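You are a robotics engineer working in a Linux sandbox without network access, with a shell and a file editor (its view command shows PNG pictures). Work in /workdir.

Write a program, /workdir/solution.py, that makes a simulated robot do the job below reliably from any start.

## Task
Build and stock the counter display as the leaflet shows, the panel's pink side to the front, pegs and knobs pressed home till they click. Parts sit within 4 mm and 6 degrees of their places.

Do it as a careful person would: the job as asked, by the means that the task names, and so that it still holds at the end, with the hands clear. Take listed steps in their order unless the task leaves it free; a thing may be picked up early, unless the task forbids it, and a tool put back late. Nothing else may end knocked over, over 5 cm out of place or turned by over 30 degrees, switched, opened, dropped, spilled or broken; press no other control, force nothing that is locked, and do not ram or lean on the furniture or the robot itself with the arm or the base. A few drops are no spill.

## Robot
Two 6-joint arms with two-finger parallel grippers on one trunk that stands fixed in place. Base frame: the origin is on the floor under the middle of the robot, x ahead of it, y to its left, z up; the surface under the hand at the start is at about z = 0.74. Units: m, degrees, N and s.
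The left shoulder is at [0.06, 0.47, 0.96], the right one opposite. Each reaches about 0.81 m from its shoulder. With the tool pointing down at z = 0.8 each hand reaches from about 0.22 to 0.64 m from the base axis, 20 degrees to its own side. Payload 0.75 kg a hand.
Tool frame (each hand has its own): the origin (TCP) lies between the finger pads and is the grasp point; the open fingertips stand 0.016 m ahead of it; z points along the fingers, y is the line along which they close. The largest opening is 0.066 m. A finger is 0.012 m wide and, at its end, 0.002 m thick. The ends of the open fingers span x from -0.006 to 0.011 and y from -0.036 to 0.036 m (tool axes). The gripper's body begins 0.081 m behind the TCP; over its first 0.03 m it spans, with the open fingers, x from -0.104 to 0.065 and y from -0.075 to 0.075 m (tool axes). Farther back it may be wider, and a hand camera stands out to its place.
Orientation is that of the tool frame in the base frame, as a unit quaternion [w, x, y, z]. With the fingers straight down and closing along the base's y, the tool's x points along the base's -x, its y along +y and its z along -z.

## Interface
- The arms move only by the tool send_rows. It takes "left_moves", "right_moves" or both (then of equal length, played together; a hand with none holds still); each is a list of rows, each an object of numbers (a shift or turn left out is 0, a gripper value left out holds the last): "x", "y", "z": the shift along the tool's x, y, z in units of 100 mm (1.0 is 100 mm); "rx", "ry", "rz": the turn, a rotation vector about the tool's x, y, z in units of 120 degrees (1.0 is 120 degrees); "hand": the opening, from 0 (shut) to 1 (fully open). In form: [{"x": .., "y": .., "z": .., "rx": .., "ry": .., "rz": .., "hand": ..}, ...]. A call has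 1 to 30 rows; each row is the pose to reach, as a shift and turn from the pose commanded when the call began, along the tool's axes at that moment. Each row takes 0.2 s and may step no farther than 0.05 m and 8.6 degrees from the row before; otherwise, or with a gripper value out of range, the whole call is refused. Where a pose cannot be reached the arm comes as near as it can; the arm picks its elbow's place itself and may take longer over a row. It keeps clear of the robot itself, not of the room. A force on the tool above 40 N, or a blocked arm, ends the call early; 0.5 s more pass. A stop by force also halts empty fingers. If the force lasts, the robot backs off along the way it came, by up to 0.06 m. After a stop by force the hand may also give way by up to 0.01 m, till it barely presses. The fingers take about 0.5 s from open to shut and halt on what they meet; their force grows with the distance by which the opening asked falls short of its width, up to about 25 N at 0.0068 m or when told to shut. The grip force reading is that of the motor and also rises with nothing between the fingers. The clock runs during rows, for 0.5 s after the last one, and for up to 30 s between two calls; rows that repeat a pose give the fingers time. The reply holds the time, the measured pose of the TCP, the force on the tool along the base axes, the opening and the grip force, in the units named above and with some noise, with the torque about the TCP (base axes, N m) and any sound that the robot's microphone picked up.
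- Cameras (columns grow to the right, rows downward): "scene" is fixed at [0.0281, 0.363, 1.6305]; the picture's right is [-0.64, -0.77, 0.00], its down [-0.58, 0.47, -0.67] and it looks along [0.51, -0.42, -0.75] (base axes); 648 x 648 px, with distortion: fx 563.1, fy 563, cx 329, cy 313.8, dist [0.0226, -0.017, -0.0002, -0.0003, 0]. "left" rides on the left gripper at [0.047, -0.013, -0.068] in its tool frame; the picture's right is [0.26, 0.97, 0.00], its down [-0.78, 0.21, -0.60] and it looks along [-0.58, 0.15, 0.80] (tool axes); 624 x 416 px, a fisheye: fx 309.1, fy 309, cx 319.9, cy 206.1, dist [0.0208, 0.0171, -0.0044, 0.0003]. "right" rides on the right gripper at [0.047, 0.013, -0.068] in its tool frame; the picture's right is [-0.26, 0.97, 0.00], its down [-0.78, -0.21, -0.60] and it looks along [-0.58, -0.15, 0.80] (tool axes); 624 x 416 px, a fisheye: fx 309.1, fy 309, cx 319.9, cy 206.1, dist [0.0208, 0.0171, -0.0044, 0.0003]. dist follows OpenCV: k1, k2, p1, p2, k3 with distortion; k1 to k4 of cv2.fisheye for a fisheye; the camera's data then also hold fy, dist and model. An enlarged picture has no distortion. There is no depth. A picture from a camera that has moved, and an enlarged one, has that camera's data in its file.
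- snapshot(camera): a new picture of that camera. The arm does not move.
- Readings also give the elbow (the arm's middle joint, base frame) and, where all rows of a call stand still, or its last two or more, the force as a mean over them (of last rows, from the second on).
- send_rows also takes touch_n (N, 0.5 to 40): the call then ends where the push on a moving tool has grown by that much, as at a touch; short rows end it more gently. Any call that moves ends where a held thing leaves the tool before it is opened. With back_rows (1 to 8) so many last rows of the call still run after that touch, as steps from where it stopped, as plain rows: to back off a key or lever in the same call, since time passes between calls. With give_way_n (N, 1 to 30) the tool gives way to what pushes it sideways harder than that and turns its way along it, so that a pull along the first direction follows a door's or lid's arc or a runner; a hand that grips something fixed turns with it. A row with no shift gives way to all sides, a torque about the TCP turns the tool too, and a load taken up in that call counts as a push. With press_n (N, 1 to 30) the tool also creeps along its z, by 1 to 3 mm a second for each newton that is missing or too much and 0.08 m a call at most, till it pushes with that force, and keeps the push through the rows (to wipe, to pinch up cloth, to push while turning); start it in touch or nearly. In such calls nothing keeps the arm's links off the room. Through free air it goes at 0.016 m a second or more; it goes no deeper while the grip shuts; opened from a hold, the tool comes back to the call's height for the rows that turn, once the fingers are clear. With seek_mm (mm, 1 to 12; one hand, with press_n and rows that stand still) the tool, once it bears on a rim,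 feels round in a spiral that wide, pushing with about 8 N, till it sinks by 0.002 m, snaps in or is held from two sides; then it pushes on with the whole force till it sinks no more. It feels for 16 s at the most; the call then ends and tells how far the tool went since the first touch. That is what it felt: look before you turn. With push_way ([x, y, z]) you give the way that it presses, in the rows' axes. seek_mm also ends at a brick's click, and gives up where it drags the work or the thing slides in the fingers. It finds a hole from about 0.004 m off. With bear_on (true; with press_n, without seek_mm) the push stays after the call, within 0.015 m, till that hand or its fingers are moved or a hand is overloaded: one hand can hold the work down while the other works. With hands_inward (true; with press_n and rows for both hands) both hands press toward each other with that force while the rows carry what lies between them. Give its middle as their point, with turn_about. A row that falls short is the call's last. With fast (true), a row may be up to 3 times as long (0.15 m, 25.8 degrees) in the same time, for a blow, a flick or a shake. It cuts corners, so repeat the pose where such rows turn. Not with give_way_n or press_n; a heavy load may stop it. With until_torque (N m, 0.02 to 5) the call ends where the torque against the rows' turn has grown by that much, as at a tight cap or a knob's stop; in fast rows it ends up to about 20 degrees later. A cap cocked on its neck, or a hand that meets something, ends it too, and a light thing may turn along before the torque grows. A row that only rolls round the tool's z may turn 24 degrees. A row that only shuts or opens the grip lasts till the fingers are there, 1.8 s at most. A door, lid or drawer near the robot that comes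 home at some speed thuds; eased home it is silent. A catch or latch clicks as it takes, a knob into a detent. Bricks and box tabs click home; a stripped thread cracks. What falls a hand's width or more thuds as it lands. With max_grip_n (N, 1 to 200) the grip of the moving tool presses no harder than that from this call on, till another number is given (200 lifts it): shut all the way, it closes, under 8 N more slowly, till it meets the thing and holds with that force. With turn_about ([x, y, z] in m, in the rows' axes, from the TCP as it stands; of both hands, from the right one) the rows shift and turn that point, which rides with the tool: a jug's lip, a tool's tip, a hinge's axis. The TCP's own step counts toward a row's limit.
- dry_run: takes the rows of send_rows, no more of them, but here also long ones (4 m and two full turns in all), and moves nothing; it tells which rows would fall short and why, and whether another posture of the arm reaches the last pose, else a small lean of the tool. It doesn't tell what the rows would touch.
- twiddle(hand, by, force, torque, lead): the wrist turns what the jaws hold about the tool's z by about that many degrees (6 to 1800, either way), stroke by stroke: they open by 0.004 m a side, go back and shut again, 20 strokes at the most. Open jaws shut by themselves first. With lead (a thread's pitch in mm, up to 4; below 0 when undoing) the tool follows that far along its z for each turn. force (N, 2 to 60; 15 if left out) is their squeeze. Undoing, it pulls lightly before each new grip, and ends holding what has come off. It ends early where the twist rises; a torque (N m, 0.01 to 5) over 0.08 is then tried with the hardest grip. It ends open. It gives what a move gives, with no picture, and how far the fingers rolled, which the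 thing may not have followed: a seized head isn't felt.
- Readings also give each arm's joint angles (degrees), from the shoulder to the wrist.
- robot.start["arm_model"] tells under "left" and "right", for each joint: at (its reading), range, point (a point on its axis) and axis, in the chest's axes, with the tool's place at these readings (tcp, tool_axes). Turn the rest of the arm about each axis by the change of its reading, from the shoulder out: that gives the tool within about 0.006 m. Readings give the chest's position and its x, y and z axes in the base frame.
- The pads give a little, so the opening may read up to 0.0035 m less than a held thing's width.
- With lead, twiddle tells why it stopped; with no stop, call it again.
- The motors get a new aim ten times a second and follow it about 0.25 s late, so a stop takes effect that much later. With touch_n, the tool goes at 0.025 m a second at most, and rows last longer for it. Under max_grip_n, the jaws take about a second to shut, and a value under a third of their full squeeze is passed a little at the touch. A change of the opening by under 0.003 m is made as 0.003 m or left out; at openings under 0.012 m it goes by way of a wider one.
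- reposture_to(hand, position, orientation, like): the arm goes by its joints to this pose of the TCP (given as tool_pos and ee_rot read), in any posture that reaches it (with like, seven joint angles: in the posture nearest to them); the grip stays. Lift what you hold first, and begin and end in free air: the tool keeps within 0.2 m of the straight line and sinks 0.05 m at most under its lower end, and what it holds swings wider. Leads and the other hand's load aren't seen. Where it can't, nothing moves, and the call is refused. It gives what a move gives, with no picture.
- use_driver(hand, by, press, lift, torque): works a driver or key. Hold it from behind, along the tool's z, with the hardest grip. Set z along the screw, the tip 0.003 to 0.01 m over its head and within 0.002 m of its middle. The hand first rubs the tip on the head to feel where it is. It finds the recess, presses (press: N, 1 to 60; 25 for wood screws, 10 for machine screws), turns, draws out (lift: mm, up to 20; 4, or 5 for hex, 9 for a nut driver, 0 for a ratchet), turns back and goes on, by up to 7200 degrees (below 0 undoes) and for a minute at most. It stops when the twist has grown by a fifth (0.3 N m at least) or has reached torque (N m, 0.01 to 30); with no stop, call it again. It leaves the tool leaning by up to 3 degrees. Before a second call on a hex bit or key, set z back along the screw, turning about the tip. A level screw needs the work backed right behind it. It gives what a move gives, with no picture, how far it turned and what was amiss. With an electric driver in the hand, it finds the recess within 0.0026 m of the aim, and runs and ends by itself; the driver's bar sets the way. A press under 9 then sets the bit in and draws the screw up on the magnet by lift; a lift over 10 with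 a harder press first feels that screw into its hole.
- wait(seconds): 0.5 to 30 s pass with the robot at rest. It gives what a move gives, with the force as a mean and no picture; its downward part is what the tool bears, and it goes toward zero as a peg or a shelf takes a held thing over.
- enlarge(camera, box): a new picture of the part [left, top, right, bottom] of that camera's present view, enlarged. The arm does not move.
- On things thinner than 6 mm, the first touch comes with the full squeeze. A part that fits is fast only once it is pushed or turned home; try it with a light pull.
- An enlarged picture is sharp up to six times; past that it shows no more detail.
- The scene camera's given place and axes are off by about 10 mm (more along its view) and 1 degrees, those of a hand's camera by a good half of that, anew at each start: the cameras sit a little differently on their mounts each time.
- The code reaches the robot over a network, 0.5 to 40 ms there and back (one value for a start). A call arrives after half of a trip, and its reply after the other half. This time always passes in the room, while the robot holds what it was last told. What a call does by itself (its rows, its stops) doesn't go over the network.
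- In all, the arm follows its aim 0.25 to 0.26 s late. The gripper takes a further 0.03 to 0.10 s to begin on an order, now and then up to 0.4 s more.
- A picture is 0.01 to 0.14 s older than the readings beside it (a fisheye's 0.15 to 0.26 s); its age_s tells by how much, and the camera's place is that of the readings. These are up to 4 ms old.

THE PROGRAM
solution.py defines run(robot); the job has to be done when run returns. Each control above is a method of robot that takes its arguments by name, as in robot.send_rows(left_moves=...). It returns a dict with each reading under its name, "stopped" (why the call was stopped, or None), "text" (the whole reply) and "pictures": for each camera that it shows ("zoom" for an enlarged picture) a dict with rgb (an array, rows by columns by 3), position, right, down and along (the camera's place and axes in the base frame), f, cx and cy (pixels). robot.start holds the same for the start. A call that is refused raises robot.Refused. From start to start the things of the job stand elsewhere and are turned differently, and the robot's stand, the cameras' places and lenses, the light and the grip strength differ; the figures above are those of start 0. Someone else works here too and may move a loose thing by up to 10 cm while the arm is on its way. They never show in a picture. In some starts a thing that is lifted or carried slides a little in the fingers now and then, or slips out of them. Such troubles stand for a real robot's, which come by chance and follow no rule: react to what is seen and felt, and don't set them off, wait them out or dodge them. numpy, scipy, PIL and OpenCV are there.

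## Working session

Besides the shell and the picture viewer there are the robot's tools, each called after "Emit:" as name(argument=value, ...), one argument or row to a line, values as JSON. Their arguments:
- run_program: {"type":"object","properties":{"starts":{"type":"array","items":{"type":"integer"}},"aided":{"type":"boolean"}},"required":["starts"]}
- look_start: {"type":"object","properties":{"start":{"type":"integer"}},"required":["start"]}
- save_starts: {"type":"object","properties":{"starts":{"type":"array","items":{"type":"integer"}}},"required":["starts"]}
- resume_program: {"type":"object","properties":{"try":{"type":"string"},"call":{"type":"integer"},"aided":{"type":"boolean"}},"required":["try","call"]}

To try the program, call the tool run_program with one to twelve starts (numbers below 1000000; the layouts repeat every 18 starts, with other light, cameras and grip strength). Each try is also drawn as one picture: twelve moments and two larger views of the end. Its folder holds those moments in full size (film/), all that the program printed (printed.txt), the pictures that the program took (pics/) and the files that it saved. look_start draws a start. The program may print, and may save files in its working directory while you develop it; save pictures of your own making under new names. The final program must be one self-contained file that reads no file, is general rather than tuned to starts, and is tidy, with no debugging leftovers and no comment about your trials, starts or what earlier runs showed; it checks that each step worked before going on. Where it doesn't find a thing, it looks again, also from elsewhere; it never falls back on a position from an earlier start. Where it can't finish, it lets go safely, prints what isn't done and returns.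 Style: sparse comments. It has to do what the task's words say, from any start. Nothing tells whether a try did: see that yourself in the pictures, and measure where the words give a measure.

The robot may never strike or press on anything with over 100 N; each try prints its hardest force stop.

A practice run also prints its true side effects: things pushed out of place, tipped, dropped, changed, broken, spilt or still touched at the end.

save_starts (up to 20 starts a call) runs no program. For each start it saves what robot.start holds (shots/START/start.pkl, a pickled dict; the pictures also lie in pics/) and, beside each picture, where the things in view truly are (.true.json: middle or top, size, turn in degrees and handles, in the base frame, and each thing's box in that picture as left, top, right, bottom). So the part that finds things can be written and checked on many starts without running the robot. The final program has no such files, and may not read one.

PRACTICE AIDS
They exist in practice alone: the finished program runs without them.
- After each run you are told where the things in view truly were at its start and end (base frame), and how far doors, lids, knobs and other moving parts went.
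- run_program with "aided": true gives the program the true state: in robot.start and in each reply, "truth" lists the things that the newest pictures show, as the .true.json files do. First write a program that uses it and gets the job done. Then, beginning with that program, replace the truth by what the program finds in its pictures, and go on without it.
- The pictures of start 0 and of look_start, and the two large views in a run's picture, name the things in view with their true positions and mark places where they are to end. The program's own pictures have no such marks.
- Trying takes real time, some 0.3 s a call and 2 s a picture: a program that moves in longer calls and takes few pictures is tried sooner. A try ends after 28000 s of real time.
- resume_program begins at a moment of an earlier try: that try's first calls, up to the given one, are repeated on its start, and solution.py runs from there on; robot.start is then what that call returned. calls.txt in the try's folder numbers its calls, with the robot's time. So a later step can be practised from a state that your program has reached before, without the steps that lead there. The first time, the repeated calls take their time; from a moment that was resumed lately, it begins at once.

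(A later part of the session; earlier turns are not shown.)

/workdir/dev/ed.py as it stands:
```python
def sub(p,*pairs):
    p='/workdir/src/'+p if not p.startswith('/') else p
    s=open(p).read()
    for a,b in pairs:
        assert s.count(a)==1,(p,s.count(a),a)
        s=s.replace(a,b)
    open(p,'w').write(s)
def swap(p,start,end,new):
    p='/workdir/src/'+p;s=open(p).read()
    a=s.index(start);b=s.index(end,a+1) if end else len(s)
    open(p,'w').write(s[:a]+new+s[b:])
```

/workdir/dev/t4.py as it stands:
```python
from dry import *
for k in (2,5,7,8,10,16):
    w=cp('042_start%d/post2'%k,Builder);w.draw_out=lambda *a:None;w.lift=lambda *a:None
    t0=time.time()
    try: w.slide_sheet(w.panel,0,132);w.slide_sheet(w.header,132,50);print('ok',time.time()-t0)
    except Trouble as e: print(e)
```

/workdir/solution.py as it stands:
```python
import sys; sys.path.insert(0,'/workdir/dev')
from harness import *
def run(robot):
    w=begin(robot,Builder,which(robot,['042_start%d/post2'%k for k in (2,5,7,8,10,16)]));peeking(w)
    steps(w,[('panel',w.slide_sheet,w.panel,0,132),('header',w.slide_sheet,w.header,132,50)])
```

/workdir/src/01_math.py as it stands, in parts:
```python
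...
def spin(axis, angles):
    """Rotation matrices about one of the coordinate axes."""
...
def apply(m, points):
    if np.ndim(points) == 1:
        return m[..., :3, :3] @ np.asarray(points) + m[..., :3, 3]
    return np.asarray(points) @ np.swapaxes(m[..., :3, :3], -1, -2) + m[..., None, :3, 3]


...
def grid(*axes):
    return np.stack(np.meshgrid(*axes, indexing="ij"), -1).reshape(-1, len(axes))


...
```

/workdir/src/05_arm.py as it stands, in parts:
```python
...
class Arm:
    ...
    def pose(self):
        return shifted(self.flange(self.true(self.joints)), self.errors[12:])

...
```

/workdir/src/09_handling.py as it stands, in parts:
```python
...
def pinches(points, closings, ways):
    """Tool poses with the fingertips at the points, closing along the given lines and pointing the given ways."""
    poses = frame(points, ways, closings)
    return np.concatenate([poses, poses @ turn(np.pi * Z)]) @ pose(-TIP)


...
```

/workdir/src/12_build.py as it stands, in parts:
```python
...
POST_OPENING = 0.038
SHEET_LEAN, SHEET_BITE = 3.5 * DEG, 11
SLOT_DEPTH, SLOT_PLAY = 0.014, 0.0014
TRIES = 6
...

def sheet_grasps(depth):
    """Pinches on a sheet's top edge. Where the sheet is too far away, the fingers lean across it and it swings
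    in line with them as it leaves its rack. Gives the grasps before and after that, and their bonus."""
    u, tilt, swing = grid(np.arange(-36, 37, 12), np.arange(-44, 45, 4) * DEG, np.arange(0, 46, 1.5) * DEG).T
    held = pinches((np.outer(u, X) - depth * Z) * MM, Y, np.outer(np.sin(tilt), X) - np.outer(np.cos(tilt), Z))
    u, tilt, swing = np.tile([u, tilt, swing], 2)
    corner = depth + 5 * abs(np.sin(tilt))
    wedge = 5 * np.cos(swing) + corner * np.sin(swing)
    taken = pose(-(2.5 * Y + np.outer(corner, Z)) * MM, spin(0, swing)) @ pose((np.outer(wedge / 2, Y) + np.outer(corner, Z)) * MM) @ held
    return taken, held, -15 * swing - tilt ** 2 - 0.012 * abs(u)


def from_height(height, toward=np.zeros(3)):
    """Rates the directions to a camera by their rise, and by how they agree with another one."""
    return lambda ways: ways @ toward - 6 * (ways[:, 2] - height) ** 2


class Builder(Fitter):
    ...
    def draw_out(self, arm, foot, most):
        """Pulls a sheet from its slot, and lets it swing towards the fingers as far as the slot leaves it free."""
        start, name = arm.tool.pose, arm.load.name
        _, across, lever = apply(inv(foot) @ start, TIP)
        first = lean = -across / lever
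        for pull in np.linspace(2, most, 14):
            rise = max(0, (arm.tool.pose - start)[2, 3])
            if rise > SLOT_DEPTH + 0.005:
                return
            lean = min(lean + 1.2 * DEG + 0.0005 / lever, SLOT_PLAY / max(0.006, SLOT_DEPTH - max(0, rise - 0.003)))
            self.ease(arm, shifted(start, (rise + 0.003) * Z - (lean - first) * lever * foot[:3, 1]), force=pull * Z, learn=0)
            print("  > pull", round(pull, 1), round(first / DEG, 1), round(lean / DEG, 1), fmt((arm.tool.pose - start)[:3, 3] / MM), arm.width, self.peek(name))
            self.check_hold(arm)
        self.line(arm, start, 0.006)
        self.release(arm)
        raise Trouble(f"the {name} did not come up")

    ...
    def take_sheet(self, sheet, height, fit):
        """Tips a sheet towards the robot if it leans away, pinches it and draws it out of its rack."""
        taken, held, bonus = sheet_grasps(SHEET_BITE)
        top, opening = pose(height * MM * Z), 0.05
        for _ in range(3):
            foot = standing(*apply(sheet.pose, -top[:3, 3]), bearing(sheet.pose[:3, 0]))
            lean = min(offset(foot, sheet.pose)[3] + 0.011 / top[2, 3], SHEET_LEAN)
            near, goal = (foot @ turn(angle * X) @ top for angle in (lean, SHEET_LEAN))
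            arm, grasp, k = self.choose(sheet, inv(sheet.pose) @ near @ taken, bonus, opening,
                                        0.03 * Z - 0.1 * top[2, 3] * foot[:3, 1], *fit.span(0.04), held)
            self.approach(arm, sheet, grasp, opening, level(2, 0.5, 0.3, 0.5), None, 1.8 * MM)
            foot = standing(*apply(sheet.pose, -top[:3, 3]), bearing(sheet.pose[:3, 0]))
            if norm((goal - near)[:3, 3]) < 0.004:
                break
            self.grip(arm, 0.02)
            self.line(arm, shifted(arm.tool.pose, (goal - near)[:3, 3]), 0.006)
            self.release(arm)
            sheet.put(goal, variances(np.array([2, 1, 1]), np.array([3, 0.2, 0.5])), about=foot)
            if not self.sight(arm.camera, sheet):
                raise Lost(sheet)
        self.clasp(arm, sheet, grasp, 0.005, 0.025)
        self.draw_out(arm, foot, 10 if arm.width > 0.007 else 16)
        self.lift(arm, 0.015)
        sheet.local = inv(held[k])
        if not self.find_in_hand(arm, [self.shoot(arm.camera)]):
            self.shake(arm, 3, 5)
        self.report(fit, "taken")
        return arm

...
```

View /workdir/v/a.png

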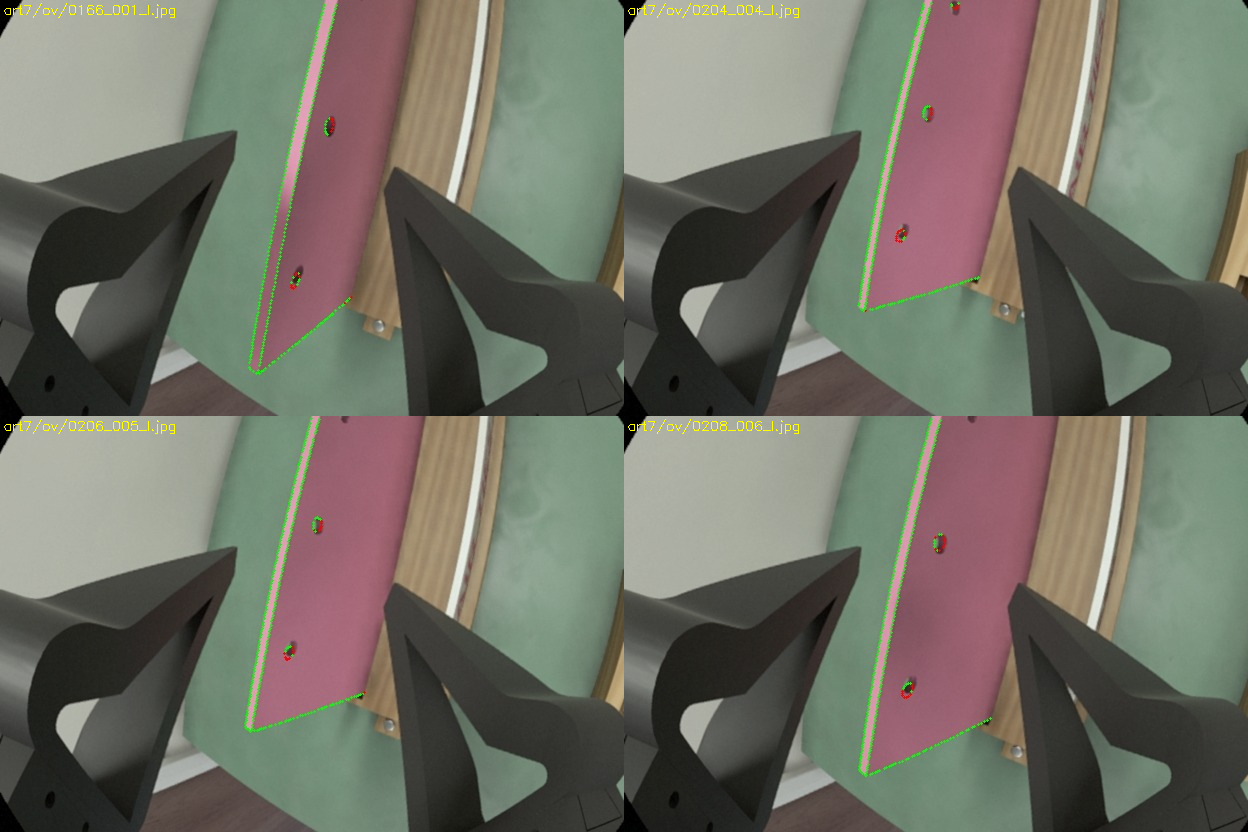

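```bash
cd /workdir/dev; cat > /tmp/e.py <<'E'
from ed import *
sub('12_build.py',('SHEET_LEAN, SHEET_BITE = 3.5 * DEG, 11','SHEET_LEAN, SHEET_BITE = 2 * DEG, 12'),('0.014, 0.0014','0.014, 0.0011'),
('lean + 1.2 * DEG + 0.0005 / lever','lean + (0.0011 + 0.2 * rise) / lever'),('np.linspace(2, most, 14)','np.linspace(2.5, most, 12)'))
E
PYTHONPATH=. python3 /tmp/e.py; sed -i 's/^    steps(w/    lib.TRIES=1;steps(w/' ../solution.py
```

```text
(no output)
```

Emit:
resume_program(
  try="042_start7",
  call=159,
  aided=true,
)

```text
start 7: the program ran to its end; ended at 316 s after 22 calls; force stops 1, the hardest at 40 N; side effects: none; picture: runs/045_start7/film.png
truly, at the start (base frame, m): display base middle [0.593, -0.125, 0.757], turned -93.0 degrees; grooved post middle [0.555, 0.28, 0.854], turned -180.0 degrees; grooved post middle [0.555, 0.21, 0.854], turned -180.0 degrees; pink peg panel middle [0.746, 0.2, 0.81], turned -90.0 degrees; header sign middle [0.695, 0.2, 0.769], turned -90.0 degrees; red hair tie card middle [0.625, -0.442, 0.784], turned -90.0 degrees; yellow hair tie card middle [0.565, -0.358, 0.784], turned -90.0 degrees; blue hair tie card middle [0.625, -0.358, 0.784], turned -90.0 degrees; purple hair tie card middle [0.565, -0.442, 0.784], turned -90.0 degrees; black elastics tub middle [0.414, -0.186, 0.761], turned -135.0 degrees; orange elastics tub middle [0.426, -0.077, 0.761], turned 47.0 degrees; green elastics tub middle [0.57, 0.105, 0.761], turned 68.0 degrees; pink post knob middle [0.457, 0.251, 0.76], turned -91.0 degrees; pink post knob middle [0.457, 0.197, 0.76], turned -93.0 degrees; display peg middle [0.466, -0.331, 0.761], turned -90.0 degrees; display peg middle [0.466, -0.377, 0.761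], turned -90.0 degrees
truly, at the end (base frame, m): display base middle [0.358, -0.014, 0.757], turned -88.0 degrees; grooved post middle [0.402, 0.129, 0.858], turned -88.0 degrees; grooved post middle [0.411, -0.154, 0.858], turned 93.0 degrees; pink peg panel middle [0.755, 0.199, 0.81], turned -90.0 degrees; header sign middle [0.695, 0.2, 0.769], turned -90.0 degrees; red hair tie card middle [0.625, -0.442, 0.784], turned -90.0 degrees; yellow hair tie card middle [0.565, -0.358, 0.784], turned -90.0 degrees; blue hair tie card middle [0.625, -0.358, 0.784], turned -90.0 degrees; purple hair tie card middle [0.565, -0.442, 0.784], turned -90.0 degrees; black elastics tub middle [0.382, -0.342, 0.761], turned -165.0 degrees; orange elastics tub middle [0.26, -0.266, 0.761], turned 16.0 degrees; green elastics tub middle [0.377, 0.237, 0.761], turned 98.0 degrees; pink post knob middle [0.457, 0.251, 0.76], turned -91.0 degrees; pink post knob middle [0.457, 0.197, 0.76], turned -93.0 degrees; display peg middle [0.466, -0.331, 0.761], turned -90.0 degrees; display peg middle [0.466, -0.377, 0.761], turned -90.0 degrees
FAILED panel lib.Lost: the panel is not where it was
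```

```bash
cd /workdir; ./lg 045 | grep -v "see " | cut -c1-140 | head -42
```

```text
STEP panel t=279.9
GRASP panel left [-36.1 0.1 -9.0] z [0.47 0.51 -0.72] x [0.88 -0.27 0.39] -11.22
#160 {'right': 27} [0.2696, -0.4539, 1.0685] F[2.3, -0.8, 1.7] w0.0437 g0.0
#161 reposture_to {'hand': 'left'} [0.3665, 0.1425, 0.845] F[1.6, 1.1, -1.4] w0.0382 g0.1
#162 {'left': 30} [0.4322, 0.1422, 1.0078] F[-9.8, 10.9, -3.1] w0.0499 g0.0
#163 {'left': 23} [0.6746, 0.2291, 0.9231] F[-22.6, 6.2, 0.2] w0.0499 g0.1
#164 {'left': 8} [0.7196, 0.2727, 0.9103] F[8.4, -2.0, 0.0] w0.0499 g0.1
#166 {'left': 6} [0.7297, 0.2643, 0.8955] F[-21.5, 4.1, 0.1] w0.0499 g0.0
#168 {'left': 7} [0.7414, 0.2526, 0.879] F[-33.8, 6.7, 0.4] w0.0499 g0.0
#169 {'left': 1} [0.7409, 0.2519, 0.8797] F[-17.0, 3.3, 0.5] w0.0109 g33.6
#170 {'left': 3} [0.7395, 0.2521, 0.8795] F[36.2, -7.1, -5.9] w0.0109 g33.1
  > pull 2.5 1.9 2.4 [-1.4 0.2 -0.2] 0.0109 [[[0.746, 0.2, 0.81], -90.0, 94, [0.744, 0.876]]]
#172 {'left': 3} [0.7388, 0.2518, 0.8799] F[21.7, -3.9, -7.7] w0.0109 g33.1
  > pull 3.2 1.9 2.9 [-2.1 -0.1 0.2] 0.0109 [[[0.745, 0.2, 0.81], -90.0, 94, [0.744, 0.876]]]
#174 {'left': 3} [0.7368, 0.2513, 0.8797] F[-22.5, 4.8, 0.5] w0.0101 g32.6  stopped in row 3 (left hand): the force on the tool passed its l
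  > pull 3.9 1.9 3.5 [-4.1 -0.6 0.0] 0.0101 [[[0.744, 0.199, 0.81], -90.0, 95, [0.744, 0.876]]]
#176 {'left': 3} [0.7368, 0.2514, 0.8798] F[19.1, -4.4, -7.9] w0.0101 g32.9 
  > pull 4.5 1.9 4.0 [-4.2 -0.6 0.2] 0.0101 [[[0.744, 0.199, 0.81], -90.0, 95, [0.744, 0.876]]]
#178 {'left': 3} [0.7355, 0.2514, 0.8808] F[18.0, -3.5, -7.8] w0.0101 g32.9 
  > pull 5.2 1.9 4.5 [-5.5 -0.6 1.2] 0.0101 [[[0.744, 0.199, 0.811], -90.0, 95, [0.744, 0.877]]]
#180 {'left': 3} [0.7381, 0.2509, 0.8971] F[-5.4, 0.0, -1.0] w0.0 g25.9  stopped in row 3 (left hand): the held thing left the tool; the com
  > pull 5.9 1.9 4.5 [-2.9 -1.2 17.5] 0.0 [[[0.755, 0.199, 0.81], -90.0, 84, [0.744, 0.876]]]
the panel is not where it was
Traceback (most recent call last):
  File "/workdir/dev/harness.py", line 83, in steps
    try: job.persist(f,*a)
         ~~~~~~~~~~~^^^^^^
  File "/workdir/src/12_build.py", line 141, in persist
    raise trouble
  File "/workdir/src/12_build.py", line 137, in persist
    return step(*parts)
  File "/workdir/src/12_build.py", line 109, in slide_sheet
    arm = self.holder(sheet) or self.take_sheet(sheet, height, fit)
                                ~~~~~~~~~~~~~~~^^^^^^^^^^^^^^^^^^^^
  File "/workdir/src/12_build.py", line 97, in take_sheet
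    self.draw_out(arm, foot, 10 if arm.width > 0.007 else 16)
    ~~~~~~~~~~~~~^^^^^^^^^^^^^^^^^^^^^^^^^^^^^^^^^^^^^^^^^^^^
  File "/workdir/src/12_build.py", line 68, in draw_out
    self.check_hold(arm)
    ~~~~~~~~~~~~~~~^^^^^
  File "/workdir/src/09_handling.py", line 124, in check_hold
    raise Lost(part)
```

```bash
cd /workdir/dev; cat > /tmp/e.py <<'E'
from ed import *
swap('12_build.py','def sheet_grasps','def from_height','''def sheet_grasps(places, depth):
    """Pinches on a sheet's top edge, with a fingertip's lower corner at one of the places. Where the sheet is too
    far away, the fingers lean across it and it swings in line with them as it leaves its rack. Gives the grasps
    before and after that, and their bonus."""
    u, tilt, swing = grid(places, np.arange(-44, 45, 4) * DEG, np.arange(0, 46, 1.5) * DEG).T
    ways = np.outer(np.sin(tilt), X) - np.outer(np.cos(tilt), Z)
    held = pinches((np.outer(u, X) - depth * Z + 5.5 * np.sign(tilt)[:, None] * np.cross(ways, Y)) * MM, Y, ways)
    u, tilt, swing = np.tile([u, tilt, swing], 2)
    wedge = 5 * np.cos(swing) + depth * np.sin(swing)
    taken = pose(-(2.5 * Y + depth * Z) * MM, spin(0, swing)) @ pose((np.outer(wedge / 2, Y) + depth * Z) * MM) @ held
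    return taken, held, -15 * swing - tilt ** 2 - 0.012 * abs(u)


''')
sub('12_build.py',('SHEET_LEAN, SHEET_BITE = 2 * DEG, 12','SHEET_LEAN = 2 * DEG'),
('sheet_grasps(SHEET_BITE)','sheet_grasps(HOLES[1:3], HOLE_DROP + 1.5) if sheet is self.panel else sheet_grasps((-30, -15, 0, 15), 12)'),
('''        _, across, lever = apply(inv(foot) @ start, TIP)
        first = lean = -across / lever
''','''        lever = apply(inv(foot) @ start, TIP)[2]
'''),
('''            lean = min(lean + (0.0011 + 0.2 * rise) / lever, SLOT_PLAY / max(0.006, SLOT_DEPTH - max(0, rise - 0.003)))
''','''            swing = SLOT_PLAY / max(0.006, SLOT_DEPTH - max(0, rise - 0.003)) - SLOT_PLAY / SLOT_DEPTH
'''),('(lean - first) * lever','swing * lever'),('round(first / DEG, 1), round(lean / DEG, 1)','round(swing / DEG, 1)'),
('10 if arm.width > 0.007 else 16','16'),('np.linspace(2.5, most, 12)','np.linspace(2.5, most, 14)'),('None, 1.8 * MM','None, 1.3 * MM'))
E
PYTHONPATH=. python3 /tmp/e.py; python3 t4.py
```

```text
no way to hold the panel
no way to hold the panel
no way to hold the panel
no way to hold the panel
no way to hold the panel
no way to hold the panel
```

Emit:
resume_program(
  try="042_start7",
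  call=159,
  aided=true,
)

```text
start 7: the program ran to its end; ended at 280 s after 0 calls; force stops 0; side effects: none; picture: runs/046_start7/film.png
truly, at the start (base frame, m): display base middle [0.593, -0.125, 0.757], turned -93.0 degrees; grooved post middle [0.555, 0.28, 0.854], turned -180.0 degrees; grooved post middle [0.555, 0.21, 0.854], turned -180.0 degrees; pink peg panel middle [0.746, 0.2, 0.81], turned -90.0 degrees; header sign middle [0.695, 0.2, 0.769], turned -90.0 degrees; red hair tie card middle [0.625, -0.442, 0.784], turned -90.0 degrees; yellow hair tie card middle [0.565, -0.358, 0.784], turned -90.0 degrees; blue hair tie card middle [0.625, -0.358, 0.784], turned -90.0 degrees; purple hair tie card middle [0.565, -0.442, 0.784], turned -90.0 degrees; black elastics tub middle [0.414, -0.186, 0.761], turned -135.0 degrees; orange elastics tub middle [0.426, -0.077, 0.761], turned 47.0 degrees; green elastics tub middle [0.57, 0.105, 0.761], turned 68.0 degrees; pink post knob middle [0.457, 0.251, 0.76], turned -91.0 degrees; pink post knob middle [0.457, 0.197, 0.76], turned -93.0 degrees; display peg middle [0.466, -0.331, 0.761], turned -90.0 degrees; display peg middle [0.466, -0.377, 0.761], turned -90.0 degrees
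truly, at the end (base frame, m): display base middle [0.358, -0.014, 0.757], turned -88.0 degrees; grooved post middle [0.402, 0.129, 0.858], turned -88.0 degrees; grooved post middle [0.411, -0.154, 0.858], turned 93.0 degrees; pink peg panel middle [0.746, 0.2, 0.81], turned -90.0 degrees; header sign middle [0.695, 0.2, 0.769], turned -90.0 degrees; red hair tie card middle [0.625, -0.442, 0.784], turned -90.0 degrees; yellow hair tie card middle [0.565, -0.358, 0.784], turned -90.0 degrees; blue hair tie card middle [0.625, -0.358, 0.784], turned -90.0 degrees; purple hair tie card middle [0.565, -0.442, 0.784], turned -90.0 degrees; black elastics tub middle [0.382, -0.342, 0.761], turned -165.0 degrees; orange elastics tub middle [0.26, -0.266, 0.761], turned 16.0 degrees; green elastics tub middle [0.377, 0.237, 0.761], turned 98.0 degrees; pink post knob middle [0.457, 0.251, 0.76], turned -91.0 degrees; pink post knob middle [0.457, 0.197, 0.76], turned -93.0 degrees; display peg middle [0.466, -0.331, 0.761], turned -90.0 degrees; display peg middle [0.466, -0.377, 0.761], turned -90.0 degrees
FAILED panel lib.Trouble: no way to hold the panel
```

```bash
cd /workdir; ./lg 046 | grep -v "see " | cut -c1-140 | head -52
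```

```text
STEP panel t=279.9
no way to hold the panel
Traceback (most recent call last):
  File "/workdir/dev/harness.py", line 83, in steps
    try: job.persist(f,*a)
         ~~~~~~~~~~~^^^^^^
  File "/workdir/src/12_build.py", line 141, in persist
    raise trouble
  File "/workdir/src/12_build.py", line 137, in persist
    return step(*parts)
  File "/workdir/src/12_build.py", line 109, in slide_sheet
    arm = self.holder(sheet) or self.take_sheet(sheet, height, fit)
                                ~~~~~~~~~~~~~~~^^^^^^^^^^^^^^^^^^^^
  File "/workdir/src/12_build.py", line 84, in take_sheet
    arm, grasp, k = self.choose(sheet, inv(sheet.pose) @ near @ taken, bonus, opening,
                    ~~~~~~~~~~~^^^^^^^^^^^^^^^^^^^^^^^^^^^^^^^^^^^^^^^^^^^^^^^^^^^^^^^
  File "/workdir/src/09_handling.py", line 74, in choose
    raise Trouble(f"no way to hold the {body.name}")
lib.Trouble: no way to hold the panel
```

```bash
cd /workdir; wc -l src/*.py dev/*.py; cat src/12_build.py; cat solution.py
```

```text
   274 src/01_math.py
   114 src/02_parts.py
   223 src/03_vision.py
    91 src/04_belief.py
   157 src/05_arm.py
   248 src/06_motion.py
   201 src/07_looking.py
   208 src/08_finding.py
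   160 src/09_handling.py
   198 src/10_base.py
   207 src/11_mating.py
   141 src/12_build.py
    11 dev/an0.py
    31 dev/an1.py
    11 dev/an2.py
    30 dev/an3.py
    13 dev/an4.py
    38 dev/c1.py
     9 dev/d1.py
    18 dev/d2.py
    17 dev/d3.py
    21 dev/d4.py
    16 dev/d5.py
    21 dev/d6.py
    17 dev/d7.py
    17 dev/d8.py
    25 dev/d9.py
    27 dev/dry.py
     9 dev/e1.py
    11 dev/ed.py
    38 dev/f1.py
    45 dev/f2.py
    30 dev/f3.py
    15 dev/h1.py
    14 dev/h2.py
    92 dev/harness.py
   123 dev/k0.py
    12 dev/kn.py
    79 dev/lib.py
    22 dev/log.py
    60 dev/m0.py
    31 dev/m1.py
    18 dev/m2.py
    10 dev/m3.py
    15 dev/m4.py
    17 dev/off.py
    30 dev/p1.py
    13 dev/r1.py
     5 dev/r2.py
     3 dev/r3.py
    17 dev/r4.py
     4 dev/r5.py
    39 dev/s1.py
     7 dev/t1.py
    31 dev/t2.py
     9 dev/t3.py
     6 dev/t4.py
    12 dev/t5.py
  3361 total

# ---------------------------------------------------------------- building the display

POST_OPENING = 0.038
SHEET_LEAN = 2 * DEG
SLOT_DEPTH, SLOT_PLAY = 0.014, 0.0011
TRIES = 6


def post_grasps():
    """Grasps from either side of a post, and a bonus for low ones across the plain faces."""
    height, tilt = grid(np.arange(-150, -9, 20), np.arange(-70, 71, 10) * DEG).T
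    grasps, bonus = [], []
    for closing, along, lead, toll in ((Y, X, 3, 0), (X, Y, 7, 0.3)):
        ways = np.outer(np.sin(tilt), along) - np.outer(np.cos(tilt), Z)
        points = 3.85 * X + np.outer(height, Z) + np.outer(lead * np.sign(tilt), along)
        grasps.append(pinches(points * MM, closing, ways))
        bonus.append(np.tile(-4 * MM * height - toll, 2))
    return np.concatenate(grasps), np.concatenate(bonus)


def sheet_grasps(places, depth):
    """Pinches on a sheet's top edge, with a fingertip's lower corner at one of the places. Where the sheet is too
    far away, the fingers lean across it and it swings in line with them as it leaves its rack. Gives the grasps
    before and after that, and their bonus."""
    u, tilt, swing = grid(places, np.arange(-44, 45, 4) * DEG, np.arange(0, 46, 1.5) * DEG).T
    ways = np.outer(np.sin(tilt), X) - np.outer(np.cos(tilt), Z)
    held = pinches((np.outer(u, X) - depth * Z + 5.5 * np.sign(tilt)[:, None] * np.cross(ways, Y)) * MM, Y, ways)
    u, tilt, swing = np.tile([u, tilt, swing], 2)
    wedge = 5 * np.cos(swing) + depth * np.sin(swing)
    taken = pose(-(2.5 * Y + depth * Z) * MM, spin(0, swing)) @ pose((np.outer(wedge / 2, Y) + depth * Z) * MM) @ held
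    return taken, held, -15 * swing - tilt ** 2 - 0.012 * abs(u)


def from_height(height, toward=np.zeros(3)):
    """Rates the directions to a camera by their rise, and by how they agree with another one."""
    return lambda ways: ways @ toward - 6 * (ways[:, 2] - height) ** 2


class Builder(Fitter):
    """The steps of the leaflet."""

    def stand_post(self, post, side):
        seat = pose((side * (SOCKET_U + TENON_X), SOCKET_V, POST_HEIGHT), spin(2, np.pi * (side > 0)))
        fit = Fit(post, [self.base], seat, -Z, TENON_LENGTH, 3.5, (TENON_X, 0, -POST_HEIGHT - TENON_LENGTH))
        arm = self.holder(post)
        if not arm:
            arm, grasp, _ = self.choose(post, *post_grasps(), POST_OPENING, 0.07 * Z, fit.home[None], 0.08 * Z)
            self.approach(arm, post, grasp, POST_OPENING, level(2, 4, 0.5, 0.5))
            self.clasp(arm, post, grasp, 0.023)
            self.lift(arm, 0.07)
        self.present(arm, fit, 0.05, from_height(0.5))
        self.enter(arm, fit, 0.8 * MM, True)
        self.drive(arm, fit, (1, 4, 8))
        self.leave(arm, fit, variances(0.2, 0.15))

    def draw_out(self, arm, foot, most):
        """Pulls a sheet from its slot, and lets it swing towards the fingers as far as the slot leaves it free."""
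        start, name = arm.tool.pose, arm.load.name
        lever = apply(inv(foot) @ start, TIP)[2]
        for pull in np.linspace(2.5, most, 14):
            rise = max(0, (arm.tool.pose - start)[2, 3])
            if rise > SLOT_DEPTH + 0.005:
                return
            swing = SLOT_PLAY / max(0.006, SLOT_DEPTH - max(0, rise - 0.003)) - SLOT_PLAY / SLOT_DEPTH
            self.ease(arm, shifted(start, (rise + 0.003) * Z - swing * lever * foot[:3, 1]), force=pull * Z, learn=0)
            print("  > pull", round(pull, 1), round(swing / DEG, 1), fmt((arm.tool.pose - start)[:3, 3] / MM), arm.width, self.peek(name))
            self.check_hold(arm)
        self.line(arm, start, 0.006)
        self.release(arm)
        raise Trouble(f"the {name} did not come up")

    def peek(self, name):
        return ""

    def take_sheet(self, sheet, height, fit):
        """Tips a sheet towards the robot if it leans away, pinches it and draws it out of its rack."""
        taken, held, bonus = sheet_grasps(HOLES[1:3], HOLE_DROP + 1.5) if sheet is self.panel else sheet_grasps((-30, -15, 0, 15), 12)
        top, opening = pose(height * MM * Z), 0.05
        for _ in range(3):
            foot = standing(*apply(sheet.pose, -top[:3, 3]), bearing(sheet.pose[:3, 0]))
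            lean = min(offset(foot, sheet.pose)[3] + 0.011 / top[2, 3], SHEET_LEAN)
            near, goal = (foot @ turn(angle * X) @ top for angle in (lean, SHEET_LEAN))
            arm, grasp, k = self.choose(sheet, inv(sheet.pose) @ near @ taken, bonus, opening,
                                        0.03 * Z - 0.1 * top[2, 3] * foot[:3, 1], *fit.span(0.04), held)
            self.approach(arm, sheet, grasp, opening, level(2, 0.5, 0.3, 0.5), None, 1.3 * MM)
            foot = standing(*apply(sheet.pose, -top[:3, 3]), bearing(sheet.pose[:3, 0]))
            if norm((goal - near)[:3, 3]) < 0.004:
                break
            self.grip(arm, 0.02)
            self.line(arm, shifted(arm.tool.pose, (goal - near)[:3, 3]), 0.006)
            self.release(arm)
            sheet.put(goal, variances(np.array([2, 1, 1]), np.array([3, 0.2, 0.5])), about=foot)
            if not self.sight(arm.camera, sheet):
                raise Lost(sheet)
        self.clasp(arm, sheet, grasp, 0.005, 0.025)
        self.draw_out(arm, foot, 16)
        self.lift(arm, 0.015)
        sheet.local = inv(held[k])
        if not self.find_in_hand(arm, [self.shoot(arm.camera)]):
            self.shake(arm, 3, 5)
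        self.report(fit, "taken")
        return arm

    def slide_sheet(self, sheet, bottom, height):
        seat = pose((0, 0, bottom + height - POST_HEIGHT))
        fit = Grooves(sheet, [*self.posts, self.base], seat, -Z, POST_HEIGHT - bottom, 4.5, (-136, 0, -height), (136, 0, -height))
        fit.spare = 0.012 * (sheet is self.panel)
        arm = self.holder(sheet) or self.take_sheet(sheet, height, fit)
        fit.spare *= 2.5
        self.present(arm, fit, 0.026, from_height(0.35, -self.base.pose[:3, 1]), 0.2, 0.3)
        self.enter(arm, fit, 1.0 * MM, False)
        self.drive(arm, fit, (1, 3, 6), 2 * MM)
        self.leave(arm, fit, variances(0.4, 0.2), 0.02)

    def recover(self, trouble):
        for arm in self.arms:
            if arm.load:
                self.check_hold(arm)
            if arm.load and arm.way_out is not None:
                self.line(arm, arm.way_out, 0.006)
            arm.way_out = None
        if isinstance(trouble, Lost):
            self.search(trouble.body)
        elif not self.base_placed(1.3):
            for arm in self.arms:
                self.park(arm)
            self.bring_base()

    def persist(self, step, *parts):
        """Does a step, and sets things right and tries again where it goes wrong."""
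        trouble = None
        for _ in range(TRIES):
            try:
                if trouble:
                    self.recover(trouble)
                return step(*parts)
            except Trouble as new:
                trouble = new
                print(trouble)
        raise trouble
import sys; sys.path.insert(0,'/workdir/dev')
from harness import *
def run(robot):
    w=begin(robot,Builder,which(robot,['042_start%d/post2'%k for k in (2,5,7,8,10,16)]));peeking(w)
    lib.TRIES=1;steps(w,[('panel',w.slide_sheet,w.panel,0,132),('header',w.slide_sheet,w.header,132,50)])
```

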